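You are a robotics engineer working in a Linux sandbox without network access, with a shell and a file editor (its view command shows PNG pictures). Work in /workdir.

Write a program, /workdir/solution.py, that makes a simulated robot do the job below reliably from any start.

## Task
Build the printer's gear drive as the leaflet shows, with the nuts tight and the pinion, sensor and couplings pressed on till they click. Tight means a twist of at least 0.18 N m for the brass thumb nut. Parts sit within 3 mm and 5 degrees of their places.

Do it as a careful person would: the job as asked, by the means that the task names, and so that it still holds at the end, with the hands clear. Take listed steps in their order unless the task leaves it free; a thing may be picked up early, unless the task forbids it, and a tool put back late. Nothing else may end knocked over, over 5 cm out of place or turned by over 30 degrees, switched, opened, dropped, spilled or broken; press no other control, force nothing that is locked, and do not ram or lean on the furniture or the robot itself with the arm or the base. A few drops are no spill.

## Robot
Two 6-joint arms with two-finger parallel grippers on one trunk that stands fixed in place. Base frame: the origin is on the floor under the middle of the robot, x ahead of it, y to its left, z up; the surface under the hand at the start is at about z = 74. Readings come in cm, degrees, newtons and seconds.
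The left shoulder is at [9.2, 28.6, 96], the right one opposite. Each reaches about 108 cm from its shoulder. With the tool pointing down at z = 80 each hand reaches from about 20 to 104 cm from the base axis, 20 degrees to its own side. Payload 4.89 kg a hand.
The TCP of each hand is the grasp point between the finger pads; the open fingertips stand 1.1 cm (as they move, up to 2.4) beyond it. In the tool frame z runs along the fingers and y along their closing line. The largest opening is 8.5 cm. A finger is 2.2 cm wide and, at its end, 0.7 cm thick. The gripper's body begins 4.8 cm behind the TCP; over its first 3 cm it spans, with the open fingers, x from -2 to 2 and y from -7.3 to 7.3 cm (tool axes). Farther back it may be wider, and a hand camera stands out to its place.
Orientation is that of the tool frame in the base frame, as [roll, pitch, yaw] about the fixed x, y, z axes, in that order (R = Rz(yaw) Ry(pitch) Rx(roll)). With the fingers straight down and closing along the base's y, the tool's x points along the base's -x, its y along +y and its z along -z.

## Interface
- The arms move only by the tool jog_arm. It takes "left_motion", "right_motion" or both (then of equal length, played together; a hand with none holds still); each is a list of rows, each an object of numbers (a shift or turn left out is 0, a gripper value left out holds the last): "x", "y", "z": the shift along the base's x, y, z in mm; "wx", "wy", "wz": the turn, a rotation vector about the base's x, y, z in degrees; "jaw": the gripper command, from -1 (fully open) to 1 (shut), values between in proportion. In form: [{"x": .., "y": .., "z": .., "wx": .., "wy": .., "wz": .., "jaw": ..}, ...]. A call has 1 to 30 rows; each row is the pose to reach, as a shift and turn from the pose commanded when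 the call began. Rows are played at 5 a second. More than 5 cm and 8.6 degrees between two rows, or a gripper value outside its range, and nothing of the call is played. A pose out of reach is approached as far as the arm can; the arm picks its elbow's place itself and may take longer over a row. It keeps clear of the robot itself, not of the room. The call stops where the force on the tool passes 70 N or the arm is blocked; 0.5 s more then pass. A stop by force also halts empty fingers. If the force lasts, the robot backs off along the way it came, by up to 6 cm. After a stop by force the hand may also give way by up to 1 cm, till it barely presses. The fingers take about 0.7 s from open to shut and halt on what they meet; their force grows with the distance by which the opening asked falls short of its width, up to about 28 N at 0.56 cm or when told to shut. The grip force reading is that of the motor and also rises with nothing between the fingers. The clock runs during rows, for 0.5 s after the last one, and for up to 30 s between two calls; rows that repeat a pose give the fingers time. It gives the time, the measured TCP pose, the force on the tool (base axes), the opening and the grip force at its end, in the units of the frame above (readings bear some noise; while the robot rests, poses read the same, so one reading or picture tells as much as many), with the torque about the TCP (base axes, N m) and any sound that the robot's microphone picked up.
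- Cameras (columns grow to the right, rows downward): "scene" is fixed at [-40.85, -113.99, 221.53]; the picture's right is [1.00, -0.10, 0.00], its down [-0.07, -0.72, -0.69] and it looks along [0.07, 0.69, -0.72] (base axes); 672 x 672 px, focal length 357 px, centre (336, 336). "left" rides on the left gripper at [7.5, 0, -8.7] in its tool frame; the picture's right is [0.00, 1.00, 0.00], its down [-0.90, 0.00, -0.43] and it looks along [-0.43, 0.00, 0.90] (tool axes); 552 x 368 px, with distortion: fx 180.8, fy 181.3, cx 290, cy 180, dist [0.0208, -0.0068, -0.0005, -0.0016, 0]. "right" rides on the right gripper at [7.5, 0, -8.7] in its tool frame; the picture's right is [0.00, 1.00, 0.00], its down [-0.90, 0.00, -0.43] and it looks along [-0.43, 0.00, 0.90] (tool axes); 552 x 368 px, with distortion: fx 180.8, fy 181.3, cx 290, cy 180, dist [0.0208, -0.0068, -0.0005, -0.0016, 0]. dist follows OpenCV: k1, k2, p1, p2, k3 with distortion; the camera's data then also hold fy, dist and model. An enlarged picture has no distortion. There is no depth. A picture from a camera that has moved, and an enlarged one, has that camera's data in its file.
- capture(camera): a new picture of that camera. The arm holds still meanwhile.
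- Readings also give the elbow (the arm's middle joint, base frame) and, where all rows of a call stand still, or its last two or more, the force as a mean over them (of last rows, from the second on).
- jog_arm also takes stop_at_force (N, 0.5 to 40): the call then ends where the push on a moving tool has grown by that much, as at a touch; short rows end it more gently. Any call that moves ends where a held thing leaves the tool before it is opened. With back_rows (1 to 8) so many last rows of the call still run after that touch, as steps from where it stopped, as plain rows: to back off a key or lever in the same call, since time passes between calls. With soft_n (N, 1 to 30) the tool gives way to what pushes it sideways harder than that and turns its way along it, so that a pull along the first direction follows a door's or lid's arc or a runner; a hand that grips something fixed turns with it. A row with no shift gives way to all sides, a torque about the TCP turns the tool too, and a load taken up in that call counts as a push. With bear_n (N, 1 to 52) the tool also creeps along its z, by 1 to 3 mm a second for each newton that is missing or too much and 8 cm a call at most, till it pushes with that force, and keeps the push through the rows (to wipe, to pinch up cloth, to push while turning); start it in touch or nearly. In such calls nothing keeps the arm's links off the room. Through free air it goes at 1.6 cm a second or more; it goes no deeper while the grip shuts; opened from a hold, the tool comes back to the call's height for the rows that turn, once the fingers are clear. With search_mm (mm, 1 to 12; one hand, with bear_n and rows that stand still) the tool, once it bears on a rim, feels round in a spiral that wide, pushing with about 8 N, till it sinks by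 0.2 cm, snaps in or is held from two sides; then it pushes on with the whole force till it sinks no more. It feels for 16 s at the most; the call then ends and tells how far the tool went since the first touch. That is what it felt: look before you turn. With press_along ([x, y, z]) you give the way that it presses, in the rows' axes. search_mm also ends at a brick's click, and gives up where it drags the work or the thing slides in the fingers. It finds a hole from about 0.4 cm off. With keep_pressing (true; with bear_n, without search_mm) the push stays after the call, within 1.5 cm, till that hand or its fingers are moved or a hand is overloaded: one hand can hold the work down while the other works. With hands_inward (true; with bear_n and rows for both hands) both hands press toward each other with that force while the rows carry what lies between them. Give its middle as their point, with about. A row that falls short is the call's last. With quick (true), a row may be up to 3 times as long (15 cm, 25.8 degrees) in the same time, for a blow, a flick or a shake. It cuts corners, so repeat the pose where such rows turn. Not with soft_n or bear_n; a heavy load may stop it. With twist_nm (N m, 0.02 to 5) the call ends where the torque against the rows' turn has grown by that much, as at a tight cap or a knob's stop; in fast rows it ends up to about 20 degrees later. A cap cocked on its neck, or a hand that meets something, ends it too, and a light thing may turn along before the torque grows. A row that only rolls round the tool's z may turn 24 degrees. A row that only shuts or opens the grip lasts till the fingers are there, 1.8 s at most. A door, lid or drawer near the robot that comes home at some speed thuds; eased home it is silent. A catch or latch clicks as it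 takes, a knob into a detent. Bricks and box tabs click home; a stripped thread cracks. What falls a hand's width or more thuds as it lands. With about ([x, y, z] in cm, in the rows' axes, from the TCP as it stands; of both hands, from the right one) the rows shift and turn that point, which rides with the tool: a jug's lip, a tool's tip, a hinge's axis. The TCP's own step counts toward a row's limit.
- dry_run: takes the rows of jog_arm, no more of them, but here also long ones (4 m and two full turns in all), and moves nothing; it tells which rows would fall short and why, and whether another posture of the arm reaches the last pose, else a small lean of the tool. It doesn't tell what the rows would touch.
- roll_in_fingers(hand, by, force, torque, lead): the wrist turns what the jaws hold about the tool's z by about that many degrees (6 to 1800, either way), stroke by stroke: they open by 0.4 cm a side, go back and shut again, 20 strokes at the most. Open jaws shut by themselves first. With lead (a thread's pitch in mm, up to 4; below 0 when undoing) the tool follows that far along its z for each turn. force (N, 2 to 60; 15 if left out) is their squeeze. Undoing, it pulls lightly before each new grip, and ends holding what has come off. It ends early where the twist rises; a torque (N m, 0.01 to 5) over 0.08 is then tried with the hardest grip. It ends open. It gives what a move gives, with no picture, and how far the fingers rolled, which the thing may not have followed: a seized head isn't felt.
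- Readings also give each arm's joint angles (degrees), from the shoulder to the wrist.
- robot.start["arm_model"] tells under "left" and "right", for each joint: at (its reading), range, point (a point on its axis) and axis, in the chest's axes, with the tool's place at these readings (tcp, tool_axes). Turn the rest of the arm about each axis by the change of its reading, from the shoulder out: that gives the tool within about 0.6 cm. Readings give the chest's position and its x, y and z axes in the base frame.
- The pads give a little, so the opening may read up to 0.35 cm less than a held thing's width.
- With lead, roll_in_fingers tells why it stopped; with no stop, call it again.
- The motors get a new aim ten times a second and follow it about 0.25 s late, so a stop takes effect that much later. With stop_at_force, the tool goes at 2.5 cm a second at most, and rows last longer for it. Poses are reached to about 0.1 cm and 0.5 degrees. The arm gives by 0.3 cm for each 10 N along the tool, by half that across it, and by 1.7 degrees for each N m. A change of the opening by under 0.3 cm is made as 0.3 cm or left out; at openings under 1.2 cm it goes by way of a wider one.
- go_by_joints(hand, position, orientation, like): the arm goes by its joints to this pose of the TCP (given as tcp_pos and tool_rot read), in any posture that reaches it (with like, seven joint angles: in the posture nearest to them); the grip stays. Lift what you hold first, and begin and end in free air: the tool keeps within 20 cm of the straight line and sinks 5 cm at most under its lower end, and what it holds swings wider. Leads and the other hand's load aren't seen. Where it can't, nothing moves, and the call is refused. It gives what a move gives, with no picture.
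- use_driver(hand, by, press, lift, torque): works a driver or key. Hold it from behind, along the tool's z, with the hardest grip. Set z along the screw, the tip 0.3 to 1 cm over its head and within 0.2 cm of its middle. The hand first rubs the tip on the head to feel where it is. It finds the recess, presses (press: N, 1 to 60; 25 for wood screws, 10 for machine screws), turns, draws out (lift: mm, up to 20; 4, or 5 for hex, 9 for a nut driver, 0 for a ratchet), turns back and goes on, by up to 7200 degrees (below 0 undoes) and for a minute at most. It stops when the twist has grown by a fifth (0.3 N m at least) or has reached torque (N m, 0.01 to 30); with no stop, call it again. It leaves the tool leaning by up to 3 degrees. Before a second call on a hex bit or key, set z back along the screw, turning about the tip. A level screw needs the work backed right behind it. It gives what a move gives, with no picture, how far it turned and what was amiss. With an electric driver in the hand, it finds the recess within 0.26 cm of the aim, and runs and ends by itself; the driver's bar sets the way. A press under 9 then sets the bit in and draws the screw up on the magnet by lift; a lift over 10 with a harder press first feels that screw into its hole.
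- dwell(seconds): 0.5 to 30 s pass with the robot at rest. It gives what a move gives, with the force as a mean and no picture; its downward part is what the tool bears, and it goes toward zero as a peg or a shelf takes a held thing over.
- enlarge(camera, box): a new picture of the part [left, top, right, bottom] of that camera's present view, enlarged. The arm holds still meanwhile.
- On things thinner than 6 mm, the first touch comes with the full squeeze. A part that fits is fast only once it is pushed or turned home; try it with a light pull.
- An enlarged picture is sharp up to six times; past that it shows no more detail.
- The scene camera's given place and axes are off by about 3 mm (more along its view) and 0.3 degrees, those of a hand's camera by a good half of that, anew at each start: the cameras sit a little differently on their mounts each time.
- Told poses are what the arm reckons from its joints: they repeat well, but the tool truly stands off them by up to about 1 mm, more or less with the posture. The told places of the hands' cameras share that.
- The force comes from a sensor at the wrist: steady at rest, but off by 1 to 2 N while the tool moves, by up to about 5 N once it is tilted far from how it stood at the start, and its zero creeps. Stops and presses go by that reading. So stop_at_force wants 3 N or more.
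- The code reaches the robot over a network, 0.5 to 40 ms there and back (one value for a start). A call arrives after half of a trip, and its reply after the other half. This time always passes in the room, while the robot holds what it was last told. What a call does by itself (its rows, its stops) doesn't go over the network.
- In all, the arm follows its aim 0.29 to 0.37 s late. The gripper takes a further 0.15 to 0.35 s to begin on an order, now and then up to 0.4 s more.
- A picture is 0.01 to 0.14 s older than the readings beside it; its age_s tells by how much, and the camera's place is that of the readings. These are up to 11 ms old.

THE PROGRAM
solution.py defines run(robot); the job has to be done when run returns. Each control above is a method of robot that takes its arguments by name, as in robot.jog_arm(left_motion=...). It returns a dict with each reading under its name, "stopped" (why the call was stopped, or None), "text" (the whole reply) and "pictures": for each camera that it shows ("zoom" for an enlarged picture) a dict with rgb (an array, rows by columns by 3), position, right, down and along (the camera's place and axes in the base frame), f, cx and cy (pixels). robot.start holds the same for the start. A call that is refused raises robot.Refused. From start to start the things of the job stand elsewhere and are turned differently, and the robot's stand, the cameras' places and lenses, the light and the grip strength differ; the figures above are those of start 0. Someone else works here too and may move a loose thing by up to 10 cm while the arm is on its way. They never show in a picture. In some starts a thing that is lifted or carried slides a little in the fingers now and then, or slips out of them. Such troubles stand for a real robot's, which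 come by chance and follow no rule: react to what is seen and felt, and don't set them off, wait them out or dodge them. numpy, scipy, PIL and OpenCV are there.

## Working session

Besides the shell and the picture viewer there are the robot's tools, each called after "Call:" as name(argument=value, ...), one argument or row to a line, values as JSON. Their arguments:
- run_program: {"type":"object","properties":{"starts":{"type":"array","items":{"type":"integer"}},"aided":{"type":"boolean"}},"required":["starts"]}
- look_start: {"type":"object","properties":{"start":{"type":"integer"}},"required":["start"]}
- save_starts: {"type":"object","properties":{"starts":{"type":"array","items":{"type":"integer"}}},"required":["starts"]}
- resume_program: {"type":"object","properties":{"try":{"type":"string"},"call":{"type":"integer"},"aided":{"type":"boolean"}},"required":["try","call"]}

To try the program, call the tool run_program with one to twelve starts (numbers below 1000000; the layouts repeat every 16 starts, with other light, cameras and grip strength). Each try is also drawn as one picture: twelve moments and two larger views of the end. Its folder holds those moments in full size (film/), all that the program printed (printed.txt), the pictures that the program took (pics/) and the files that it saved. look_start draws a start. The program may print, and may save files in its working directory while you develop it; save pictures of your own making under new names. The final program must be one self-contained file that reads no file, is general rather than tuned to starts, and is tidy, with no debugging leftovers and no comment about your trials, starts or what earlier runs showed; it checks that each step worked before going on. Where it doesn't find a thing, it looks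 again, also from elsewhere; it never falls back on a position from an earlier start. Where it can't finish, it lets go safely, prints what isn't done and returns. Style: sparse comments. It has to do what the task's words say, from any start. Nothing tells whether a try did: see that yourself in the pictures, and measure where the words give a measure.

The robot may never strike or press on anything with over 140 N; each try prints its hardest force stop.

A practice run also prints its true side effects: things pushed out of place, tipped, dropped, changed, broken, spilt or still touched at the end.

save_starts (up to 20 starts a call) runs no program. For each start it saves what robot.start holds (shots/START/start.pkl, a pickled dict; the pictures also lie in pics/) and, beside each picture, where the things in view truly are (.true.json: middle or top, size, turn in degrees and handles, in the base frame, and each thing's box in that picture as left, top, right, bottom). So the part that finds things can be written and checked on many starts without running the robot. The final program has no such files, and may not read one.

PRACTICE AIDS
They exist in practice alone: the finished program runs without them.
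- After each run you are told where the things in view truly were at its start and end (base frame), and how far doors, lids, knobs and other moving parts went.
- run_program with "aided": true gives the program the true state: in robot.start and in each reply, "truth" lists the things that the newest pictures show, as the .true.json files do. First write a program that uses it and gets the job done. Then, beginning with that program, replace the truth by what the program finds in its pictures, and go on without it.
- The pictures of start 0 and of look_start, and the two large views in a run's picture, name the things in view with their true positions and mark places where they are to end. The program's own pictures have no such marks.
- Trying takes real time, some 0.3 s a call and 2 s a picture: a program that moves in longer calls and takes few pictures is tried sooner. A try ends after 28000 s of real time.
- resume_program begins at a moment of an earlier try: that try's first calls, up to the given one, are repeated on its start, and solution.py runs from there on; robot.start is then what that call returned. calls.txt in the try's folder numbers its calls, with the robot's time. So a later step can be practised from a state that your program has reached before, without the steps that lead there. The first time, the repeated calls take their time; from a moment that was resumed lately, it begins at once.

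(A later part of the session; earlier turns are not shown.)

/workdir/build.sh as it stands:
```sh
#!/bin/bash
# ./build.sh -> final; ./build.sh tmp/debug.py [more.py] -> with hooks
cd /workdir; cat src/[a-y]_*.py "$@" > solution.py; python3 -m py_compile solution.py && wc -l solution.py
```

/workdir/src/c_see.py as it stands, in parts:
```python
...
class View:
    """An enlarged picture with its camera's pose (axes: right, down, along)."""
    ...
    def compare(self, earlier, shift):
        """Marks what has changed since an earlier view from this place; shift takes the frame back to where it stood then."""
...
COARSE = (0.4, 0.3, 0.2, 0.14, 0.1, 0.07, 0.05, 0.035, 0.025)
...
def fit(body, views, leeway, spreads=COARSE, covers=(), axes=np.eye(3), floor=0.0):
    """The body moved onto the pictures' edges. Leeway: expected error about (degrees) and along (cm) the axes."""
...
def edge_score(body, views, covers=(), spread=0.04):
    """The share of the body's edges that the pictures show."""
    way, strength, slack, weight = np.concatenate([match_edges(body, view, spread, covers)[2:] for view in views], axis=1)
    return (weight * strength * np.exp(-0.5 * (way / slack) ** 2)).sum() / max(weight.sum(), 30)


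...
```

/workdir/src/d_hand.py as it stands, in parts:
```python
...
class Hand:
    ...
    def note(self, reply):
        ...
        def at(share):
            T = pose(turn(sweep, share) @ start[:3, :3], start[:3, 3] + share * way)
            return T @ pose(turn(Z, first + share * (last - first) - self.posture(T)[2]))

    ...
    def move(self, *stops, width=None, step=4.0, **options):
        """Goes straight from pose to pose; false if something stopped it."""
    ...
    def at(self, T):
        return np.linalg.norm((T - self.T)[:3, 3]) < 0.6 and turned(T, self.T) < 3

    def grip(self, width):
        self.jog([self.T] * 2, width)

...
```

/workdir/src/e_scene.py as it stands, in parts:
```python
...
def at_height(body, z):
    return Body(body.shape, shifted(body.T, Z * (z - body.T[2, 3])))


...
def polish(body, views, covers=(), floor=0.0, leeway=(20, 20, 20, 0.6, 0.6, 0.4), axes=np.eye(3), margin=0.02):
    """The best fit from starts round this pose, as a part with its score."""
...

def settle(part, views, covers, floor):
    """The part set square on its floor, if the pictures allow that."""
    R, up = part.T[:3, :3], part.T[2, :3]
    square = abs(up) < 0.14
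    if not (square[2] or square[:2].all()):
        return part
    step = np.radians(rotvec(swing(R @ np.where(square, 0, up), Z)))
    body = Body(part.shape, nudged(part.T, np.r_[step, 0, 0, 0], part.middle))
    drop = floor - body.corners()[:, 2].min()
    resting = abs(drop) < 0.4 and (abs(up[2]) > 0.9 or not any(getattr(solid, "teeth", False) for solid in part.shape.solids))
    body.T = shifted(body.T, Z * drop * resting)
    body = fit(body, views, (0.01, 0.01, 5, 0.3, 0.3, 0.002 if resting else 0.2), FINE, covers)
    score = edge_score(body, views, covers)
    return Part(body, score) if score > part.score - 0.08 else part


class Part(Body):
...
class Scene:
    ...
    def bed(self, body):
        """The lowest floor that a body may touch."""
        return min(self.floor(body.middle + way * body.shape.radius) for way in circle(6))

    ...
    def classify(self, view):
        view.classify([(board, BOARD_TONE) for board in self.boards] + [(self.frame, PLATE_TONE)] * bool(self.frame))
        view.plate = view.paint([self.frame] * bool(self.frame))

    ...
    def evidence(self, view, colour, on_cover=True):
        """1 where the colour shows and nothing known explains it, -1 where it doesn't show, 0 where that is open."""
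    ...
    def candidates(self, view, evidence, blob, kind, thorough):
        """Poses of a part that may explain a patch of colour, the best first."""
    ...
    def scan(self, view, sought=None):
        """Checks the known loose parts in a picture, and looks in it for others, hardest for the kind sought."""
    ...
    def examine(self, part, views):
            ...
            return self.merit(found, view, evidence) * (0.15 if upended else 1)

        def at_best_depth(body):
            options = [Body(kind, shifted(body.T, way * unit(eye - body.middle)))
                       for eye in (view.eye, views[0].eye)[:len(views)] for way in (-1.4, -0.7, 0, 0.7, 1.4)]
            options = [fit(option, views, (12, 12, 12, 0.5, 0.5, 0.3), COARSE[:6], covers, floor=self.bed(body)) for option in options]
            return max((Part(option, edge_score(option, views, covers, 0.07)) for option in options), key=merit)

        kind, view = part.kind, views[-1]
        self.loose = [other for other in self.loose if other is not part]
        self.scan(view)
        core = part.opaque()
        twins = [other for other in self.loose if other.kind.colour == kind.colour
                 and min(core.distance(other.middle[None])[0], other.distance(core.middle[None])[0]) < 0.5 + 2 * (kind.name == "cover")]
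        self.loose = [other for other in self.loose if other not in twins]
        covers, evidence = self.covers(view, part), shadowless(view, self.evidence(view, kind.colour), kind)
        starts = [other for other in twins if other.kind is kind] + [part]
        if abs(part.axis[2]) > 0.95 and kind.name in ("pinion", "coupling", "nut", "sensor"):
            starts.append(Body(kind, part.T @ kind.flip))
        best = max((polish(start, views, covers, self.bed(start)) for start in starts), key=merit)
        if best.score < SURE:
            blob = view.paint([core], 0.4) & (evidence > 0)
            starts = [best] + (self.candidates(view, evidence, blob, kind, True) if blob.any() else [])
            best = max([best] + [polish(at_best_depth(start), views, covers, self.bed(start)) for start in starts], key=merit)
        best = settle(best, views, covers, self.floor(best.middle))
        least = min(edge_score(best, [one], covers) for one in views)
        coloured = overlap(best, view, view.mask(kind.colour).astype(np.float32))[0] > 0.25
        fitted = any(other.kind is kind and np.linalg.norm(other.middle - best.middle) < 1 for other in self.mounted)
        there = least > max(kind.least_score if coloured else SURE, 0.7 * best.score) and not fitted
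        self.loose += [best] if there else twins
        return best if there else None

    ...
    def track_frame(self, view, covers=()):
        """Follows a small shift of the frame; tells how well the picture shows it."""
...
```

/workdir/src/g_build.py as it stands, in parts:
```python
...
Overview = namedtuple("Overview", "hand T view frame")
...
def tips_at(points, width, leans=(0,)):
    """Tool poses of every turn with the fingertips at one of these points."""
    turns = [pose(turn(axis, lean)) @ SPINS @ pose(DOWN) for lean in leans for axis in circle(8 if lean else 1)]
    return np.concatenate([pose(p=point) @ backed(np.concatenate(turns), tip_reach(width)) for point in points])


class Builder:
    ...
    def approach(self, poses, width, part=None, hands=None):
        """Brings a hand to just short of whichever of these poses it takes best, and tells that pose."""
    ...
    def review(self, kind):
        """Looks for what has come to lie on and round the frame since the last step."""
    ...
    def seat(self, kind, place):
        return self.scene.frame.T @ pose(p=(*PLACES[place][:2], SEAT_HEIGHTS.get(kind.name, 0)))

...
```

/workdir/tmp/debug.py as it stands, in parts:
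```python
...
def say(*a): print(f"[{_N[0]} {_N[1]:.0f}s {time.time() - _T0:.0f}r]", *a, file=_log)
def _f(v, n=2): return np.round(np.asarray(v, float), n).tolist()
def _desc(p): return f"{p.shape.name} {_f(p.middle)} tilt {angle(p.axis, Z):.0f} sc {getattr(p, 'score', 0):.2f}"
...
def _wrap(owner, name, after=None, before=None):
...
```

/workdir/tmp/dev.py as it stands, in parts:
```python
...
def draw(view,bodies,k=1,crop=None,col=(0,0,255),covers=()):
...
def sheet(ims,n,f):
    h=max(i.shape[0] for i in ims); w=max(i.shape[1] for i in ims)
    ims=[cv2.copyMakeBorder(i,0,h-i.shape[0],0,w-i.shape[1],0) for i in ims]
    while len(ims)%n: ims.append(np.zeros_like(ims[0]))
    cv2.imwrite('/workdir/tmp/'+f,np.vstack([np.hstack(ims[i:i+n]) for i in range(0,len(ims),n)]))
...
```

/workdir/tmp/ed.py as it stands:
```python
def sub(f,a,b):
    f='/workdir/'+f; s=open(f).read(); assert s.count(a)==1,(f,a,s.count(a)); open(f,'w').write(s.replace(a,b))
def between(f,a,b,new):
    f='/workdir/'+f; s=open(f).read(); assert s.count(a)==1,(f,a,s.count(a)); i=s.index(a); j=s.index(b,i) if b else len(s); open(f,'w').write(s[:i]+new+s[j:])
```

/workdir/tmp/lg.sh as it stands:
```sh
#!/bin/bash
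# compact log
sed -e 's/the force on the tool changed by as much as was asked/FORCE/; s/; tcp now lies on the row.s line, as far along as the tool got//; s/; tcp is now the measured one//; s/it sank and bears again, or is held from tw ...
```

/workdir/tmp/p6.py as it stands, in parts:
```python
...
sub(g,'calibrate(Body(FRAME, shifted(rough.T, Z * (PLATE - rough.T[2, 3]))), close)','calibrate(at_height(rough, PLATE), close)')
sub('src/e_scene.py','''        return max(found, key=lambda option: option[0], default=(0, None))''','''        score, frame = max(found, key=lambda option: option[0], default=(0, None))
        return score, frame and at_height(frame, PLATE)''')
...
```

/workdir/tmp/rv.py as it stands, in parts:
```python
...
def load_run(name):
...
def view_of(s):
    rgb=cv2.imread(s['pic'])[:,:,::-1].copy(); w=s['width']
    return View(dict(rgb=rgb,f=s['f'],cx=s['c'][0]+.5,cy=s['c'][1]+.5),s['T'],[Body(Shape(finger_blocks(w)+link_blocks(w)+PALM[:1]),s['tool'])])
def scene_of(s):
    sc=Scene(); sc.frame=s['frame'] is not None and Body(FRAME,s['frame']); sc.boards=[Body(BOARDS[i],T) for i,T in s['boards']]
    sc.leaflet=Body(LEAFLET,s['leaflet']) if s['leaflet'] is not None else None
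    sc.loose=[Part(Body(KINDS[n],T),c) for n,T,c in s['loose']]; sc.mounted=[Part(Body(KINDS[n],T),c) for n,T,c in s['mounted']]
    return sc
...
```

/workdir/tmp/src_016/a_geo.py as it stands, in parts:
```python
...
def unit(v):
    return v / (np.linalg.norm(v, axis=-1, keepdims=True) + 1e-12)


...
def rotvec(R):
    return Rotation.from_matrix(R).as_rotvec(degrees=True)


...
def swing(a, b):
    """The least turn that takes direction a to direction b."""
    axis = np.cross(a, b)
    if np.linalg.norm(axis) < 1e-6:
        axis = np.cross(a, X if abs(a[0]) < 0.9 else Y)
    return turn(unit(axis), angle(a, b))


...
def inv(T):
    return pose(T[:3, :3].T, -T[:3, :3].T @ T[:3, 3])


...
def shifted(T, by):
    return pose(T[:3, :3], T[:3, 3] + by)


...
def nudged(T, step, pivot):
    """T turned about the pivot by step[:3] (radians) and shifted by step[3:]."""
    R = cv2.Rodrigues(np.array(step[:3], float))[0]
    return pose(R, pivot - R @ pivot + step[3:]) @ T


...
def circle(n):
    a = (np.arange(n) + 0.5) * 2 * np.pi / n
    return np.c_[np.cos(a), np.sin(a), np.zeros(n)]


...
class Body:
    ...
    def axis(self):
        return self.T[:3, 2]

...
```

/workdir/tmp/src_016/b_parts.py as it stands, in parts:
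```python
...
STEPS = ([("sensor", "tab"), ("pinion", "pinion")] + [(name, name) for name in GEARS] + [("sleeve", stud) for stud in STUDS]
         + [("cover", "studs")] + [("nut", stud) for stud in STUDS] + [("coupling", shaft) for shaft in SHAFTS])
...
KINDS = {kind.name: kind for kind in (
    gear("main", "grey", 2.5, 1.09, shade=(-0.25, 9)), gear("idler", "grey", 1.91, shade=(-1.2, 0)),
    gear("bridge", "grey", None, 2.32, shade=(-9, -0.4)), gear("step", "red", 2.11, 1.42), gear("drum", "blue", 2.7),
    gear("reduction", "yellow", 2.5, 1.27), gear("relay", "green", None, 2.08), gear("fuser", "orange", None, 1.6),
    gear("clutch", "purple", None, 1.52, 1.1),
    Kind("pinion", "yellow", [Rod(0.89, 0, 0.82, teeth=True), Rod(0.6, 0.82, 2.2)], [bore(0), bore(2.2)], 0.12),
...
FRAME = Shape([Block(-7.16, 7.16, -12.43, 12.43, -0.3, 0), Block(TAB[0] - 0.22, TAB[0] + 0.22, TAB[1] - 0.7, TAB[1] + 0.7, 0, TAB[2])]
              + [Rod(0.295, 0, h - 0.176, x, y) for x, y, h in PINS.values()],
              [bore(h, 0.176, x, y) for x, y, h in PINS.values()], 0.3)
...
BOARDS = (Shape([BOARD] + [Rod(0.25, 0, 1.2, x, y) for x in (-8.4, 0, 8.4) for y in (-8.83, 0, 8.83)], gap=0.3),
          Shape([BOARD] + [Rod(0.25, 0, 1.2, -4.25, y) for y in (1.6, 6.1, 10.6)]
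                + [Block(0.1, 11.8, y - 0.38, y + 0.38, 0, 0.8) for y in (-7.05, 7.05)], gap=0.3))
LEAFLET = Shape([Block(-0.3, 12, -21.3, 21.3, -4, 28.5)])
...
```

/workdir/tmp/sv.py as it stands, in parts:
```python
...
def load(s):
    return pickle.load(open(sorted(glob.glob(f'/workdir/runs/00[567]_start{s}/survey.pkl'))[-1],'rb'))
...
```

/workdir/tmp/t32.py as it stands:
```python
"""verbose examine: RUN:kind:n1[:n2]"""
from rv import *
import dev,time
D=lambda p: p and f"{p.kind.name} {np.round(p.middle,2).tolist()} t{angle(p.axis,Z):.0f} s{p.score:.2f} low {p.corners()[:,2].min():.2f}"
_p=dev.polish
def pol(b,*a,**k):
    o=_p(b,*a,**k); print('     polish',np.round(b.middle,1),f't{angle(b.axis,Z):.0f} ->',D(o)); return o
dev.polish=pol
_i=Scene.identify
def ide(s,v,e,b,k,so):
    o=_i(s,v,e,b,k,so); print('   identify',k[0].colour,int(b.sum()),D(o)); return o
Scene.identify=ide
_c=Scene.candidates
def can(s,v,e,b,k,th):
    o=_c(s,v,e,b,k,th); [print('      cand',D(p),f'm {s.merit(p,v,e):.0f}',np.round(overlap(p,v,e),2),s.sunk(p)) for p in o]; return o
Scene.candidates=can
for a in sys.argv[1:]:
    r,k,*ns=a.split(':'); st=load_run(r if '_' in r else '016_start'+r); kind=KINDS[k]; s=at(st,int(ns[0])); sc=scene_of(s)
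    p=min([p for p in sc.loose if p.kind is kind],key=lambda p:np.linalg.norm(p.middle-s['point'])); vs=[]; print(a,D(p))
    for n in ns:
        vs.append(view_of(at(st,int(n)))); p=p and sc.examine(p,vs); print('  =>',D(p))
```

```bash
cd /workdir/tmp && cat > t33.py <<'E'
"""verbose review: RUN:kind:overview_n:review_n"""
import sys; args=sys.argv[1:]; sys.argv[1:]=[]
from t32 import *
ims=[]
for a in args:
    r,k,*ns=a.split(':'); st=load_run(r if '_' in r else '016_start'+r); kind=KINDS[k]
    s0,s=at(st,int(ns[0])),at(st,int(ns[1])); v=view_of(s); sc=scene_of(s); print(a,s0['n'],s['n'])
    sc.track_frame(v); v.compare(view_of(s0),s0['frame']@inv(sc.frame.T)); sc.classify(v); e=sc.evidence(v,kind.colour); old=list(sc.loose); sc.scan(v,kind)
    im=v.rgb.copy(); im[e>0]=(im[e>0]*.5+(127,0,0)); im[v.changed&(e<=0)]=(im[v.changed&(e<=0)]*.5+(0,0,127)); ims+=[cv2.resize(x,None,fx=1.5,fy=1.5) for x in (draw(v,[p for p in sc.loose if p not in old],1),im)]
sheet(ims,2,'m0.png')
E
python3 t33.py 52:sleeve:441:456 2>&1 | cut -c1-160 | head -60
```

```text
52:sleeve:441:456 436 456
      cand cover [81.8, 11.07, 80.93] t2 s0.24 low 79.28 m 16 [   0.65 1156.  ] False
      cand cover [81.61, 8.84, 80.96] t3 s0.23 low 79.20 m 14 [   0.65 1089.  ] False
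      cand cover [81.72, 9.5, 82.45] t1 s0.15 low 81.14 m 5 [   0.62 1317.  ] False
      cand cover [80.32, 8.37, 80.94] t1 s0.16 low 79.57 m 5 [   0.64 1179.  ] False
   identify green 3228 None
      cand nut [82.4, 7.0, 80.71] t30 s0.34 low 79.72 m 46 [   0.96 1591.  ] False
      cand nut [82.36, 7.34, 80.46] t1 s0.31 low 79.69 m 44 [   0.95 1518.  ] False
      cand nut [82.4, 7.2, 80.62] t16 s0.33 low 79.70 m 42 [   0.95 1561.  ] False
      cand nut [82.97, 7.16, 78.66] t1 s0.32 low 77.90 m 41 [   0.95 1273.  ] False
   identify yellow 2100 None
      cand nut [77.98, 4.24, 79.23] t75 s0.28 low 77.89 m 6 [  0.33 432.8 ] False
      cand nut [78.14, 4.01, 81.02] t90 s0.27 low 79.69 m 6 [  0.34 438.6 ] False
      cand nut [78.15, 3.94, 80.12] t89 s0.26 low 78.79 m 5 [  0.37 437.6 ] False
      cand nut [78.06, 3.76, 79.22] t89 s0.25 low 77.89 m 5 [  0.41 440.  ] False
   identify yellow 444 None
      cand nut [82.08, 7.38, 79.22] t89 s0.33 low 77.89 m 24 [  0.94 976.  ] False
      cand nut [81.85, 7.39, 78.65] t0 s0.27 low 77.90 m 20 [   0.73 1061.  ] False
      cand nut [81.79, 7.21, 78.89] t30 s0.25 low 77.89 m 13 [   0.71 1081.  ] False
      cand nut [82.11, 7.11, 79.22] t91 s0.27 low 77.90 m 12 [  0.92 940.  ] False
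   identify yellow 137 None
      cand sleeve [83.99, -3.61, 80.37] t88 s0.28 low 79.61 m 7 [  0.95 394.  ] False
      cand sleeve [84.27, -3.98, 79.46] t89 s0.26 low 78.73 m 6 [  0.97 369.  ] False
      cand sleeve [84.55, -4.34, 78.56] t89 s0.24 low 77.83 m 4 [  0.97 348.  ] False
      cand sleeve [84.54, -4.34, 78.56] t91 s0.23 low 77.84 m 4 [  0.97 343.  ] False
     polish [84.  -3.6 80.4] t88 -> sleeve [83.98, -3.55, 80.35] t80 s0.42 low 79.42
     polish [84.5 -4.3 78.6] t91 -> sleeve [84.12, -3.7, 79.88] t103 s0.45 low 78.88
     polish [84.  -2.6 81.2] t16 -> sleeve [83.91, -2.53, 81.21] t20 s0.19 low 79.65
     polish [83.9 -3.8 80.3] t29 -> sleeve [84.05, -3.71, 79.87] t28 s0.20 low 78.30
      cand sleeve [84.12, -3.7, 79.88] t103 s0.45 low 78.88 m 26 [  0.95 362.5 ] False
      cand sleeve [83.98, -3.55, 80.35] t80 s0.42 low 79.42 m 23 [  0.94 384.5 ] False
      cand sleeve [84.05, -3.71, 79.87] t28 s0.20 low 78.30 m 3 [  0.99 595.  ] False
      cand sleeve [83.91, -2.53, 81.21] t20 s0.19 low 79.65 m 3 [  0.95 551.5 ] False
   identify grey 1413 None
      cand sleeve [93.69, -32.38, 76.49] t90 s0.20 low 75.79 m 2 [  1.  289.3] False
      cand sleeve [93.48, -30.91, 76.83] t75 s0.20 low 75.81 m 2 [  0.99 281.1 ] False
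      cand sleeve [93.57, -32.75, 76.81] t75 s0.19 low 75.77 m 2 [  1. 299.] False
      cand sleeve [93.76, -32.77, 76.49] t91 s0.18 low 75.77 m 1 [  1.  287.5] False
     polish [ 93.1 -31.   77.3] t31 -> sleeve [93.08, -30.95, 77.31] t30 s0.28 low 75.75
     polish [ 93.5 -29.6  77.4] t30 -> sleeve [93.59, -29.66, 77.43] t30 s0.28 low 75.87
     polish [ 93.7 -32.4  76.5] t90 -> sleeve [93.53, -32.61, 76.52] t94 s0.23 low 75.73
     polish [ 93.5 -30.9  76.8] t75 -> sleeve [93.38, -30.91, 76.81] t87 s0.25 low 76.04
      cand sleeve [93.08, -30.95, 77.31] t30 s0.28 low 75.75 m 4 [  0.99 305.4 ] False
      cand sleeve [93.38, -30.91, 76.81] t87 s0.25 low 76.04 m 4 [  0.99 295.7 ] False
      cand sleeve [93.53, -32.61, 76.52] t94 s0.23 low 75.73 m 3 [  0.99 289.9 ] False
      cand sleeve [93.59, -29.66, 77.43] t30 s0.28 low 75.87 m 3 [  0.89 183.4 ] False
   identify grey 1173 None
      cand sleeve [99.38, 16.59, 75.06] t73 s0.28 low 73.98 m 5 [  0.9 303. ] False
      cand sleeve [99.42, 16.52, 75.34] t60 s0.28 low 74.04 m 5 [  0.95 318.5 ] False
      cand sleeve [99.68, 16.52, 75.05] t75 s0.26 low 74.03 m 4 [  0.9 301. ] False
      cand sleeve [99.86, 16.46, 74.7] t89 s0.25 low 73.98 m 4 [  0.84 265.  ] False
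     polish [99.1 15.9 75.5] t46 -> sleeve [98.44, 15.51, 76.24] t46 s0.36 low 74.77
     polish [99.1 16.7 75.3] t59 -> sleeve [99.12, 16.59, 75.32] t59 s0.29 low 74.00
     polish [99.6 16.5 74.7] t93 -> sleeve [99.58, 16.49, 74.71] t94 s0.31 low 73.91
     polish [99.1 16.1 75.3] t62 -> sleeve [98.53, 15.75, 76.09] t65 s0.34 low 74.87
      cand sleeve [98.44, 15.51, 76.24] t46 s0.36 low 74.77 m 10 [  0.91 334.5 ] False
      cand sleeve [98.53, 15.75, 76.09] t65 s0.34 low 74.87 m 6 [  0.87 208.  ] False
      cand sleeve [99.12, 16.59, 75.32] t59 s0.29 low 74.00 m 6 [  0.92 316.  ] False
      cand sleeve [99.58, 16.49, 74.71] t94 s0.31 low 73.91 m 5 [  0.91 203.  ] False
   identify grey 553 None
```

View /workdir/tmp/m0.png

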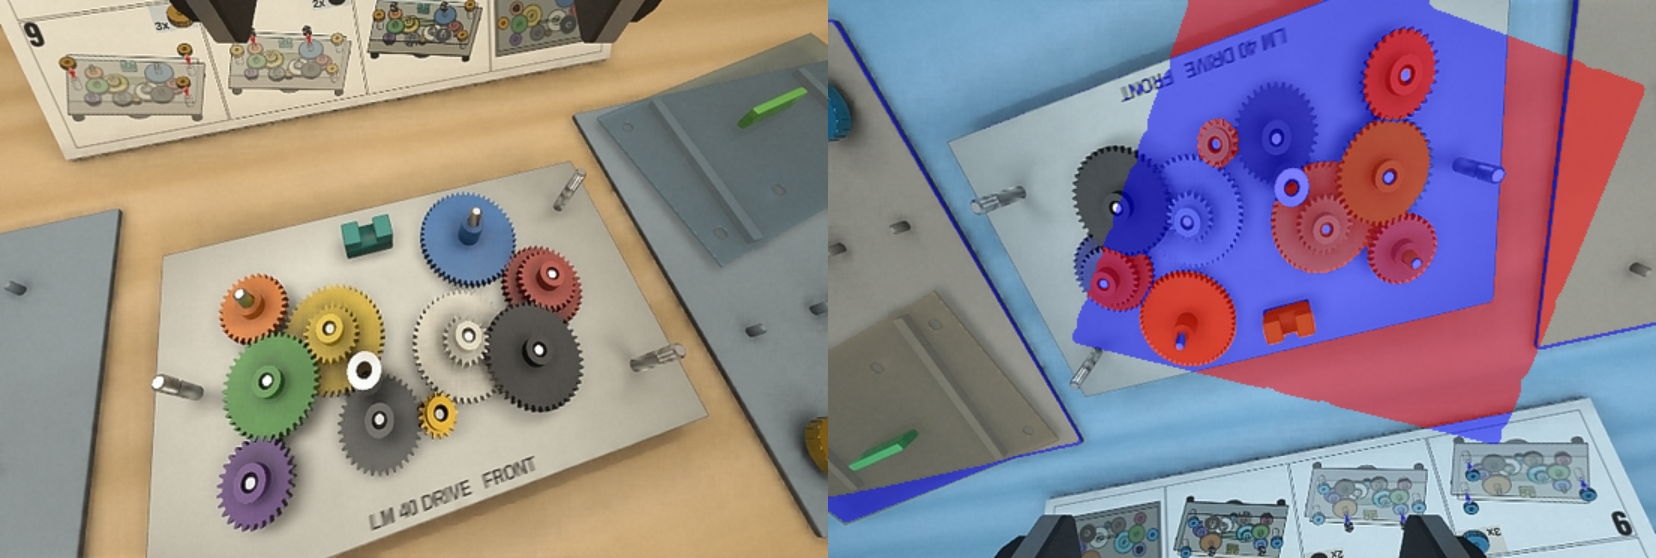

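```bash
cd /workdir/tmp && python3 t33.py 52:sleeve:442:456 2>&1 | cut -c1-160 | head -24; python3 t32.py 52:sleeve:458:460 2>&1 | cut -c1-160 | head -40
```

```text
52:sleeve:442:456 442 456
      cand nut [81.29, 7.11, 78.65] t1 s0.25 low 77.89 m 8 [  0.32 478.  ] False
      cand nut [81.42, 7.1, 77.75] t1 s0.25 low 76.99 m 7 [  0.34 472.  ] False
      cand nut [81.37, 7.04, 78.66] t179 s0.25 low 77.89 m 6 [  0.34 479.  ] False
      cand nut [81.22, 7.01, 81.02] t88 s0.27 low 79.70 m 6 [  0.37 466.  ] False
   identify yellow 387 None
      cand sleeve [93.69, -32.38, 76.49] t90 s0.20 low 75.79 m 2 [  1.  289.3] False
      cand sleeve [93.48, -30.91, 76.83] t75 s0.20 low 75.81 m 2 [  0.99 281.1 ] False
      cand sleeve [93.57, -32.75, 76.81] t75 s0.19 low 75.77 m 2 [  1. 299.] False
      cand sleeve [93.76, -32.77, 76.49] t91 s0.18 low 75.77 m 1 [  1.  287.5] False
     polish [ 93.1 -31.   77.3] t31 -> sleeve [93.08, -30.95, 77.31] t30 s0.28 low 75.75
     polish [ 93.5 -29.6  77.4] t30 -> sleeve [93.59, -29.66, 77.43] t30 s0.28 low 75.87
     polish [ 93.7 -32.4  76.5] t90 -> sleeve [93.53, -32.61, 76.52] t94 s0.23 low 75.73
     polish [ 93.5 -30.9  76.8] t75 -> sleeve [93.38, -30.91, 76.81] t87 s0.25 low 76.04
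      cand sleeve [93.08, -30.95, 77.31] t30 s0.28 low 75.75 m 4 [  0.99 305.4 ] False
      cand sleeve [93.38, -30.91, 76.81] t87 s0.25 low 76.04 m 4 [  0.99 295.7 ] False
      cand sleeve [93.53, -32.61, 76.52] t94 s0.23 low 75.73 m 3 [  0.99 289.9 ] False
      cand sleeve [93.59, -29.66, 77.43] t30 s0.28 low 75.87 m 3 [  0.89 183.4 ] False
   identify grey 1173 None
      cand sleeve [79.94, 6.12, 80.33] t15 s0.79 low 78.80 m 271 [  0.89 829.96] False
      cand sleeve [79.82, 6.24, 81.25] t28 s0.51 low 79.68 m 80 [  0.86 924.  ] False
      cand sleeve [79.96, 6.26, 80.35] t29 s0.48 low 78.79 m 64 [  0.89 871.5 ] False
      cand sleeve [79.91, 6.1, 81.26] t28 s0.47 low 79.69 m 64 [  0.92 968.96] False
      cand coupling [79.0, 5.74, 79.84] t120 s0.37 low 78.79 m 22 [  0.48 535.  ] False
52:sleeve:458:460 sleeve [80.03, 6.27, 79.86] t30 s0.51 low 78.30
     polish [80.   6.3 79.9] t30 -> sleeve [79.53, 6.3, 80.87] t41 s0.53 low 79.36
     polish [79.5  6.3 80.9] t41 -> sleeve [79.53, 6.31, 80.88] t41 s0.53 low 79.36
  => sleeve [79.53, 6.31, 80.88] t41 s0.53 low 79.36
   identify yellow 359 None
      cand sleeve [73.76, 9.37, 78.41] t0 s0.31 low 77.01 m 2 [  0.1 676.7] False
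      cand sleeve [76.86, 10.3, 78.04] t74 s0.30 low 76.97 m 1 [  0.12 635.08] False
      cand sleeve [77.31, 10.42, 77.68] t90 s0.23 low 76.98 m 1 [  0.17 772.33] False
      cand sleeve [76.66, 10.29, 78.02] t76 s0.26 low 77.00 m 0 [  0.15 792.34] True
   identify grey 1054 None
     polish [79.5  6.3 80.9] t41 -> sleeve [79.53, 6.28, 80.81] t41 s0.41 low 79.30
     polish [79.5  6.3 80.8] t41 -> sleeve [79.53, 6.26, 80.8] t41 s0.42 low 79.28
  => None
```

```bash
cd /workdir/tmp && python3 - <<'E'
from ed import *
f='src/e_scene.py'
sub(f,'''        if abs(part.axis[2]) > 0.95 and kind.name in ("pinion", "coupling", "nut", "sensor"):
            starts.append(Body(kind, part.T @ kind.flip))
''','''        if abs(part.axis[2]) > 0.95 and kind.name in ("pinion", "coupling", "nut", "sensor"):
            starts.append(Body(kind, part.T @ kind.flip))
        if 0.6 < abs(part.axis[2]) < 0.99:
            starts.append(righted(part, part.axis * np.sign(part.axis[2]), part.middle + np.sign(part.axis[2]) * part.axis * kind.height / 2))
''')
sub(f,'''def settle(part, views, covers, floor):''','''def righted(body, direction, pivot):
    return Body(body.shape, nudged(body.T, np.r_[np.radians(rotvec(swing(direction, Z))), 0, 0, 0], pivot))


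def settle(part, views, covers, floor):''')
sub(f,'''    step = np.radians(rotvec(swing(R @ np.where(square, 0, up), Z)))
    body = Body(part.shape, nudged(part.T, np.r_[step, 0, 0, 0], part.middle))
''','''    body = righted(part, R @ np.where(square, 0, up), part.middle)
''')
sub(f,'''        if 0.6 < abs(part.axis[2]) < 0.99:
            starts.append(righted(part, part.axis * np.sign(part.axis[2]), part.middle + np.sign(part.axis[2]) * part.axis * kind.height / 2))
''','''        if 0.6 < abs(part.axis[2]) < 0.99:
            up = part.axis * np.sign(part.axis[2])
            starts.append(righted(part, up, part.middle + up * kind.height / 2))
''')
E
python3 t32.py 52:sleeve:458:460 52:sleeve:464:466 2>&1 | cut -c1-160 | grep -v cand | head -40; python3 t32.py 55:sleeve:380 | cut -c1-160 | head -30
```

```text
52:sleeve:458:460 sleeve [80.03, 6.27, 79.86] t30 s0.51 low 78.30
     polish [80.   6.3 79.9] t30 -> sleeve [79.53, 6.3, 80.87] t41 s0.53 low 79.36
     polish [79.4  6.  79.7] t0 -> sleeve [79.34, 6.0, 79.68] t14 s0.22 low 78.14
     polish [79.5  6.3 80.9] t41 -> sleeve [79.53, 6.31, 80.88] t41 s0.53 low 79.36
  => sleeve [79.53, 6.31, 80.88] t41 s0.53 low 79.36
   identify yellow 359 None
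   identify grey 1054 None
     polish [79.5  6.3 80.9] t41 -> sleeve [79.53, 6.28, 80.81] t41 s0.41 low 79.30
     polish [78.6  6.2 80.5] t0 -> sleeve [78.57, 6.2, 80.06] t3 s0.49 low 78.62
     polish [79.5  6.3 80.8] t41 -> sleeve [79.53, 6.26, 80.8] t41 s0.42 low 79.28
  => None
52:sleeve:464:466 sleeve [79.85, 6.22, 81.06] t29 s0.52 low 79.49
     polish [79.9  6.2 81.1] t29 -> sleeve [79.57, 6.21, 82.04] t36 s0.50 low 80.50
     polish [79.2  6.  80.9] t0 -> sleeve [79.36, 6.18, 80.35] t33 s0.44 low 78.80
     polish [79.6  6.2 82. ] t36 -> sleeve [79.57, 6.21, 82.02] t36 s0.49 low 80.47
  => sleeve [79.57, 6.21, 82.04] t36 s0.50 low 80.50
   identify grey 1877 None
   identify grey 261 None
     polish [79.6  6.2 82. ] t36 -> sleeve [79.57, 6.22, 82.07] t36 s0.35 low 80.53
     polish [78.8  6.  81.8] t0 -> sleeve [78.7, 5.95, 81.78] t4 s0.26 low 80.34
     polish [79.6  6.2 80.6] t40 -> sleeve [79.57, 6.24, 80.64] t41 s0.41 low 79.12
  => None
55:sleeve:380 sleeve [78.48, 8.9, 77.69] t90 s0.60 low 76.99
      cand sleeve [78.61, 9.17, 78.4] t0 s0.24 low 76.99 m 13 [  0.39 910.36] False
      cand sleeve [78.94, 9.13, 78.53] t15 s0.26 low 77.00 m 12 [  0.37 971.43] False
      cand sleeve [78.84, 9.47, 78.54] t17 s0.23 low 76.99 m 7 [  0.35 914.12] False
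      cand sleeve [78.65, 9.24, 77.69] t90 s0.33 low 76.98 m 2 [  0.29 470.88] False
      cand coupling [78.93, 10.29, 77.89] t89 s0.87 low 76.97 m 24 [  0.19 406.  ] False
      cand coupling [78.99, 10.24, 78.79] t89 s0.66 low 77.87 m 11 [  0.18 427.2 ] False
      cand coupling [79.01, 10.2, 79.69] t89 s0.65 low 78.77 m 11 [  0.16 435.  ] False
      cand coupling [79.07, 10.14, 80.59] t89 s0.63 low 79.67 m 10 [  0.15 444.8 ] False
   identify grey 494 None
     polish [78.5  8.9 77.7] t90 -> sleeve [78.82, 9.51, 77.72] t91 s0.68 low 77.00
  => sleeve [78.81, 9.52, 77.7] t90 s0.68 low 77.00
```

```bash
cd /workdir/tmp && python3 - <<'E'
from ed import *
f='src/e_scene.py'
sub(f,'''        if 0.6 < abs(part.axis[2]) < 0.99:
            up = part.axis * np.sign(part.axis[2])
            starts.append(righted(part, up, part.middle + up * kind.height / 2))
''','')
sub(f,'''def righted(body, direction, pivot):
    return Body(body.shape, nudged(body.T, np.r_[np.radians(rotvec(swing(direction, Z))), 0, 0, 0], pivot))
''','''def righted(body, direction):
    return Body(body.shape, nudged(body.T, np.r_[np.radians(rotvec(swing(direction, Z))), 0, 0, 0], body.middle))
''')
sub(f,"righted(part, R @ np.where(square, 0, up), part.middle)","righted(part, R @ np.where(square, 0, up))")
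between(f,'        def at_best_depth(body):','        kind, view = part.kind','''        def best_shifted(body, ways):
            options = [fit(Body(kind, shifted(body.T, way)), views, (12, 12, 12, 0.5, 0.5, 0.3), COARSE[:6], covers, floor=floor) for way in ways]
            return max((Part(option, edge_score(option, views, covers, 0.07)) for option in options), key=merit)

''')
sub(f,'''        starts = [other for other in twins if other.kind is kind] + [part]
''','''        starts = [other for other in twins if other.kind is kind] + [part]
        floor = min(self.bed(start) for start in starts)
''')
sub(f,"best = max((polish(start, views, covers, self.bed(start)) for start in starts), key=merit)","best = max((polish(start, views, covers, floor) for start in starts), key=merit)")
between(f,'            starts = [best] + (self.candidates','        best = settle(','''            starts = [best, best_shifted(righted(part, part.axis), [0 * Z, *0.5 * circle(6), *circle(12)])]
            starts += self.candidates(view, evidence, blob, kind, True) if blob.any() else []
            depths = [way * unit(one.eye - best.middle) for one in views for way in (-1.4, -0.7, 0, 0.7, 1.4)]
            best = max([best] + [polish(best_shifted(start, depths), views, covers, floor) for start in starts], key=merit)
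''')
E
python3 t32.py 52:sleeve:458:460 52:sleeve:464:466 2>&1 | cut -c1-160 | grep -v cand | head -40
```

```text
52:sleeve:458:460 sleeve [80.03, 6.27, 79.86] t30 s0.51 low 78.30
     polish [80.   6.3 79.9] t30 -> sleeve [79.53, 6.3, 80.87] t41 s0.53 low 79.36
     polish [79.5  6.3 80.9] t41 -> sleeve [79.53, 6.31, 80.88] t41 s0.53 low 79.36
     polish [80.3  6.4 79.1] t2 -> sleeve [80.31, 6.41, 79.16] t2 s0.97 low 77.74
  => sleeve [80.27, 6.39, 79.16] t0 s0.96 low 77.76
   identify yellow 359 None
   identify grey 1054 None
     polish [80.3  6.4 79.2] t0 -> sleeve [80.26, 6.41, 79.33] t0 s0.86 low 77.93
  => sleeve [80.27, 6.41, 79.33] t0 s0.86 low 77.93
52:sleeve:464:466 sleeve [79.85, 6.22, 81.06] t29 s0.52 low 79.49
     polish [79.9  6.2 81.1] t29 -> sleeve [79.57, 6.21, 82.04] t36 s0.50 low 80.50
     polish [79.6  6.2 82. ] t36 -> sleeve [79.57, 6.21, 82.02] t36 s0.49 low 80.47
     polish [80.3  6.4 79.6] t1 -> sleeve [80.27, 6.42, 79.57] t1 s0.95 low 78.15
  => sleeve [80.29, 6.39, 79.56] t0 s0.95 low 78.16
   identify grey 1877 None
   identify grey 261 None
     polish [80.3  6.4 79.6] t0 -> sleeve [80.27, 6.4, 79.31] t1 s0.87 low 77.90
  => sleeve [80.29, 6.41, 79.3] t0 s0.88 low 77.90
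```

```bash
cd /workdir && cat > tmp/x5.py <<'E'

# resume hook: RESUME = {start: (run, call, overview_n)}; EXPERIMENT(b) optional
import glob as _glob, ast as _ast
def _resume(b):
    start = int(os.getcwd().split("start")[-1].split("_")[0]); name, call, on = RESUME[start]; d = "/workdir/runs/" + name; st = []
    with open(d + "/states.pkl", "rb") as f:
        while True:
            try: st.append(pickle.load(f))
            except EOFError: break
    for s, p in zip(st, sorted(_glob.glob(d + "/pics/*_zoom.png"), key=lambda p: int(os.path.basename(p).split("_")[0]))): s["pic"] = p
    at = lambda n: [s for s in st if s["n"] <= n][-1]
    s, o, sc = at(call), at(on), b.scene
    sc.frame = Body(FRAME, s["frame"]); sc.boards = [at_height(Body(BOARDS[i], T), 74.6) for i, T in s["boards"]]; sc.leaflet = Body(LEAFLET, s["leaflet"])
    sc.loose = [Part(Body(KINDS[n], T), c) for n, T, c in s["loose"]]; sc.mounted = [Part(Body(KINDS[n], T), c) for n, T, c in s["mounted"]]
    line = [l for l in open(d + "/log.txt") if "prepared" in l][0]; offs = _ast.literal_eval(line[line.index("[["):line.index("]]") + 2])
    for h, off in zip(b.hands, offs):
        q = [x for x in st if x["side"] == h.side][-1]; h.mount = inv(q["tool"]) @ q["T"]; h.offset = np.array(off); h.T = shifted(h.T, h.offset)
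    b.hand = b.left if s["side"] == "left" else b.right
    v = View(dict(rgb=cv2.imread(o["pic"])[:, :, ::-1].copy(), f=o["f"], cx=o["c"][0] + .5, cy=o["c"][1] + .5), o["T"])
    b.overview = Overview(b.left if o["side"] == "left" else b.right, o["tool"], v, o["frame"])
    if "EXPERIMENT" in globals(): EXPERIMENT(b)
    b.review(KINDS[STEPS[len(sc.mounted)][0]])
Builder.prepare = _resume
_run2 = run
def run(robot):
    start = int(os.getcwd().split("start")[-1].split("_")[0]); name, call, _ = RESUME[start]
    base = pickle.load(open(f"/workdir/shots/{start % 16}/start.pkl", "rb")); robot.start = {**base, **robot.start, "pictures": base["pictures"]}
    n = 0
    with open(f"/workdir/runs/{name}/states.pkl", "rb") as f:
        while True:
            try: s = pickle.load(f)
            except EOFError: break
            if s["n"] <= call: n = len(s["mounted"])
    _m = Builder.mount; k = [0]
    def mount(b, kind, place):
        k[0] += 1
        if n < k[0] <= n + MORE: _m(b, kind, place)
    Builder.mount = mount
    _run2(robot)
E
cat > tmp/e1.py <<'E'
RESUME, MORE, ATTEMPTS = {55: ("016_start55", 378, 362)}, 1, 5
_wrap(Builder, "drag", lambda o, dt, b, p: say("  dragged", _desc(p)))
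_wrap(globals(), "way_to_open", lambda o, dt, *a: say("  slide", _f(o)))
_take = Builder.take
def _t(b, part, plan):
    f = b.hand.force; _take(b, part, plan); say("  weight", _f(f), _f(b.hand.force))
Builder.take = _t
E
./build.sh tmp/debug.py tmp/x5.py tmp/e1.py
```

```text
1782 solution.py
```

Call:
resume_program(
  try="016_start55",
  call=378,
)

```text
start 55: the program ran to its end; ended at 1024 s after 50 calls; force stops 0; side effects: none; picture: runs/017_start55/film.png
truly, at the start (base frame, cm): main gear middle [80.5, 36.3, 75.9], turned 17.0 degrees; bridge gear middle [69.4, 44.1, 75.9], turned 150.0 degrees; step gear middle [80.5, 26.8, 75.9], turned 57.0 degrees; drum gear middle [73.0, 24.4, 75.9], turned -90.0 degrees; idler gear middle [80.2, 47.9, 75.7], turned -88.0 degrees; reduction gear middle [93.0, 38.1, 75.9], turned -115.0 degrees; relay gear middle [93.2, 47.5, 75.3], turned 176.0 degrees; fuser gear middle [90.0, 30.6, 75.9], turned 65.0 degrees; clutch gear middle [73.3, 35.3, 75.9], turned -11.0 degrees; gear cover middle [93.9, -29.9, 76.3], turned -3.0 degrees; spacer sleeve middle [78.8, -24.9, 76.0], turned -167.0 degrees; spacer sleeve middle [87.0, -20.8, 76.0], turned -73.0 degrees; spacer sleeve middle [78.4, -11.6, 75.4], turned -158.0 degrees; brass thumb nut middle [78.3, -35.4, 75.3], turned -178.0 degrees; brass thumb nut middle [71.6, -20.8, 75.3], turned -90.0 degrees; brass thumb nut middle [51.6, -33.5, 74.7], turned 34.0 degrees
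truly, at the end (base frame, cm): main gear middle [80.7, 1.7, 78.3], turned 17.0 degrees; bridge gear middle [79.3, -1.2, 78.3], turned 156.0 degrees; step gear middle [82.2, -3.3, 78.3], turned 56.0 degrees; drum gear middle [85.8, -0.4, 78.3], turned -88.0 degrees; idler gear middle [78.7, 6.3, 78.3], turned -159.0 degrees; reduction gear middle [82.7, 7.7, 78.3], turned -171.0 degrees; relay gear middle [81.4, 10.7, 78.3], turned 122.0 degrees; fuser gear middle [84.8, 11.2, 78.3], turned -91.0 degrees; clutch gear middle [78.0, 11.6, 78.3], turned 1.0 degrees; gear cover middle [93.9, -29.9, 76.3], turned -3.0 degrees; spacer sleeve middle [64.7, 0.6, 74.6], turned 60.0 degrees; spacer sleeve middle [87.0, -20.8, 76.0], turned -73.0 degrees; spacer sleeve middle [82.1, 14.4, 78.4], turned -67.0 degrees; brass thumb nut middle [78.3, -35.4, 75.3], turned -178.0 degrees; brass thumb nut middle [71.6, -20.8, 75.3], turned -90.0 degrees; brass thumb nut middle [51.6, -33.5, 74.7], turned 34.0 degrees
sleeve for left stud: it isn't where it was seen
sleeve for left stud: it can't be gripped as it lies
```

```bash
cd /workdir; tmp/lg.sh 017_start55 | grep -v "frame \[" | cut -c1-220 | head -70
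```

```text
[2 885s] review ['sleeve [78.4, -11.6, 75.41] tilt 0 sc 0.84', 'sleeve [78.49, 8.88, 77.69] tilt 93 sc 0.65']
[2 885s] == sleeve left stud
[2 885s] plan None
[4 896s] examine 1 GONE sleeve [78.49, 8.88, 77.69] tilt 93 sc 0.65
[4 896s] !! pick it isn't where it was seen
[6 907s] review ['sleeve [78.4, -11.6, 75.41] tilt 0 sc 0.84', 'sleeve [78.44, 8.91, 77.68] tilt 89 sc 0.65']
[6 907s] found sleeve [78.44, 8.91, 77.68] tilt 89 sc 0.65 missing 0
[6 907s] plan None
[8 917s] examine 1 sleeve [78.61, 9.12, 77.7] tilt 90 sc 0.68
[8 917s] plan None
[10 921s] examine 2 sleeve [78.62, 9.11, 77.7] tilt 90 sc 0.70
[10 921s] plan None
[13 932s] left {'stop_at_force': 3} [78.57, 8.61, 80.76] F [-0.4, 0.3, 1.0] Tz 0.02 w 0.0 FORCE
[13 932s] slide [-2.97, 0.39, 0.0]
[15 936s] left {'stop_at_force': 6} [76.35, 8.93, 80.75] F [-1.5, 0.3, 2.3] Tz 0.03 w 0.0 FORCE
[16 938s] dragged sleeve [78.62, 9.11, 77.7] tilt 90 sc 0.70
[16 938s] !! pick it can't be gripped as it lies
[18 940s] review ['sleeve [78.4, -11.6, 75.41] tilt 0 sc 0.84', 'sleeve [76.58, 9.35, 78.44] tilt 77 sc 0.79']
[18 940s] found sleeve [76.58, 9.35, 78.44] tilt 77 sc 0.79 missing 0
[18 940s] plan ('left', 'stand', 'cost 6.51 w 1.4 tilt 26 lean 60 tip [-0.33, 0.0, 2.23]')
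[20 948s] examine 1 sleeve [76.67, 9.44, 77.7] tilt 90 sc 0.77
[20 948s] plan ('left', 'lay', 'cost 13.03 w 2.8 tilt 7 lean 90 tip [-0.1, -0.0, 1.4]')
[22 961s] examine 2 sleeve [76.67, 9.44, 77.7] tilt 90 sc 0.76
[22 961s] plan ('left', 'lay', 'cost 12.25 w 2.8 tilt 7 lean 90 tip [-0.1, -0.0, 1.4]')
[24 968s] left {'stop_at_force': 6} [76.81, 9.69, 80.17] F [-0.1, 0.7, 0.1] Tz 0.02 w 3.76 
[26 972s] weight [0.2, -0.3, 0.5] [0.0, 0.4, -0.4]
[29 978s] load w 2.81 [0.0, 0.0, 0.05] [-0.0, 0.0, 0.0]
[31 982s] left {'stop_at_force': 3} [64.8, 0.73, 77.22] F [-0.2, -0.3, 0.6] Tz 0.02 w 2.81 FORCE
[33 985s] released [-15.98, -3.93, -2.33] tilt 90
[33 985s] found sleeve [78.4, -11.6, 75.41] tilt 0 sc 0.84 missing 0
[33 985s] plan ('left', 'seat', 'cost 1.44 w 1.4 tilt 0 lean 0 tip [0.0, 0.0, 1.5]')
[35 987s] examine 1 sleeve [78.46, -11.59, 75.4] tilt 0 sc 0.97
[35 987s] plan ('left', 'seat', 'cost 1.50 w 1.4 tilt 0 lean 0 tip [0.0, 0.0, 1.6]')
[37 992s] examine 2 sleeve [78.46, -11.62, 75.4] tilt 0 sc 0.86
[37 992s] plan ('left', 'seat', 'cost 1.33 w 1.4 tilt 0 lean 0 tip [0.0, 0.0, 1.4]')
[39 996s] left {'stop_at_force': 6} [78.47, -11.62, 77.79] F [0.0, -0.3, 0.8] Tz 0.0 w 2.35 
[41 999s] weight [-0.2, 0.2, 0.5] [0.3, 0.3, -0.3]
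[43 1004s] load w 1.4 [-0.01, -0.01, -0.04] [-0.2, 0.3, 0.0]
[45 1015s] left SEARCH [82.19, 14.45, 80.79] F [0.0, 0.2, 0.8] Tz 0.02 w 1.36 went [-0.02, 0.1, -2.8] | SANK
[47 1018s] released [0.02, 10.66, -0.04] tilt 1
[49 1020s] verified sleeve 0.67 absent [('sleeve', 0.21)]
[50 1024s] end cpu 56 MB 156
```

```bash
cd /workdir && cat > tmp/e1.py <<'E'
RESUME, MORE, ATTEMPTS = {55: ("016_start55", 378, 362)}, 0, 5
def EXPERIMENT(b):
    top = b.seat(KINDS["sleeve"], "front stud")[:3, 3] + Z * 2.8
    T = b.approach(tips_at([top], 0.6), 0.6, hands=[b.left]); h = b.hand
    h.move(T, step=1); h.grip(0); say("gripped", h.width, h.force)
    for i in range(3): h.note(b.robot.dwell(seconds=0.5)); say("dwell", h.force)
    ok = h.move(shifted(T, 4 * Z), step=1.0, stop_at_force=4); say("lift", ok, h.T[:3, 3] - T[:3, 3], h.force)
    ok = h.move(shifted(T, 1 * Z), step=1.0); say("lift", ok, h.T[:3, 3] - T[:3, 3], h.force)
    ok = h.move(shifted(T, 4 * Z), step=1.0); say("lift", ok, h.T[:3, 3] - T[:3, 3], h.force)
    for i in range(2): h.note(b.robot.dwell(seconds=0.5)); say("dwell", h.force)
    h.move(T, step=1); h.grip(2); h.move(shifted(T, 5 * Z))
E
./build.sh tmp/debug.py tmp/x5.py tmp/e1.py
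```

```text
1786 solution.py
```

Call:
resume_program(
  try="016_start55",
  call=378,
)

```text
start 55: the program ran to its end; ended at 918 s after 17 calls; force stops 0; side effects: none; picture: runs/018_start55/film.png
truly, at the start (base frame, cm): main gear middle [80.5, 36.3, 75.9], turned 17.0 degrees; bridge gear middle [69.4, 44.1, 75.9], turned 150.0 degrees; step gear middle [80.5, 26.8, 75.9], turned 57.0 degrees; drum gear middle [73.0, 24.4, 75.9], turned -90.0 degrees; idler gear middle [80.2, 47.9, 75.7], turned -88.0 degrees; reduction gear middle [93.0, 38.1, 75.9], turned -115.0 degrees; relay gear middle [93.2, 47.5, 75.3], turned 176.0 degrees; fuser gear middle [90.0, 30.6, 75.9], turned 65.0 degrees; clutch gear middle [73.3, 35.3, 75.9], turned -11.0 degrees; gear cover middle [93.9, -29.9, 76.3], turned -3.0 degrees; spacer sleeve middle [78.8, -24.9, 76.0], turned -167.0 degrees; spacer sleeve middle [87.0, -20.8, 76.0], turned -73.0 degrees; spacer sleeve middle [78.4, -11.6, 75.4], turned -158.0 degrees; brass thumb nut middle [78.3, -35.4, 75.3], turned -178.0 degrees; brass thumb nut middle [71.6, -20.8, 75.3], turned -90.0 degrees; brass thumb nut middle [51.6, -33.5, 74.7], turned 34.0 degrees
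truly, at the end (base frame, cm): main gear middle [80.4, 1.3, 78.3], turned 17.0 degrees; bridge gear middle [79.0, -1.6, 78.3], turned 156.0 degrees; step gear middle [82.0, -3.6, 78.3], turned 56.0 degrees; drum gear middle [85.5, -0.7, 78.3], turned -87.0 degrees; idler gear middle [78.4, 6.0, 78.3], turned -165.0 degrees; reduction gear middle [82.4, 7.4, 78.3], turned -171.0 degrees; relay gear middle [81.1, 10.3, 78.3], turned 122.0 degrees; fuser gear middle [84.5, 10.9, 78.3], turned -91.0 degrees; clutch gear middle [77.8, 11.2, 78.3], turned 1.0 degrees; gear cover middle [93.9, -29.9, 76.3], turned -3.0 degrees; spacer sleeve middle [78.3, 8.8, 77.6], turned -117.0 degrees; spacer sleeve middle [87.0, -20.8, 76.0], turned -73.0 degrees; spacer sleeve middle [78.4, -11.6, 75.4], turned -158.0 degrees; brass thumb nut middle [78.3, -35.4, 75.3], turned -178.0 degrees; brass thumb nut middle [71.6, -20.8, 75.3], turned -90.0 degrees; brass thumb nut middle [51.6, -33.5, 74.7], turned 34.0 degrees
```

```bash
cd /workdir; tmp/lg.sh 018_start55 | cut -c1-220 | head -30
```

```text
[3 890s] gripped 0.53 [0.3 0.2 0.3]
[4 891s] dwell right {'seconds': 0.5} [47.94, -52.02, 105.04] F [-0.5, 0.2, -0.2] Tz -0.01 w 0.0 
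[4 891s] dwell [0.1 0.4 0.1]
[5 892s] dwell right {'seconds': 0.5} [47.94, -52.02, 105.04] F [-0.4, -0.1, -0.4] Tz -0.01 w 0.0 
[5 892s] dwell [-0.2 -0.1 0.6]
[6 893s] dwell right {'seconds': 0.5} [47.94, -52.02, 105.04] F [-0.7, -0.1, -0.5] Tz -0.01 w 0.0 
[6 893s] dwell [-0.2 0.5 0.6]
[7 894s] left {'stop_at_force': 4} [77.54, -6.36, 82.28] F [-1.5, 1.2, 0.1] Tz 0.02 w 0.53 FORCE
[7 894s] lift False [0.01603405 0.00352887 0.00904537] [-1.5 1.2 0.1]
[8 895s] lift True [0.09603405 0.08352887 0.48904537] [ 0.9 2.6 -13.1]
[9 897s] lift True [-0.05396595 0.02352887 3.88904537] [ 1. 3.5 -14.5]
[10 898s] dwell right {'seconds': 0.5} [47.98, -52.01, 105.02] F [-0.7, 0.4, 0.1] Tz -0.01 w 0.0 
[10 898s] dwell [ 1.5 3.2 -14.2]
[11 899s] dwell right {'seconds': 0.5} [47.98, -52.01, 105.02] F [-0.4, 0.3, -0.2] Tz 0.0 w 0.0 
[11 899s] dwell [ 1.4 3.4 -14. ]
[16 906s] frame [81.79, 3.44] -0.32 sc 0.76
[16 906s] review ['sleeve [78.4, -11.6, 75.41] tilt 0 sc 0.84', 'sleeve [78.21, 8.53, 77.69] tilt 88 sc 0.61']
[17 918s] end cpu 8 MB 144
```

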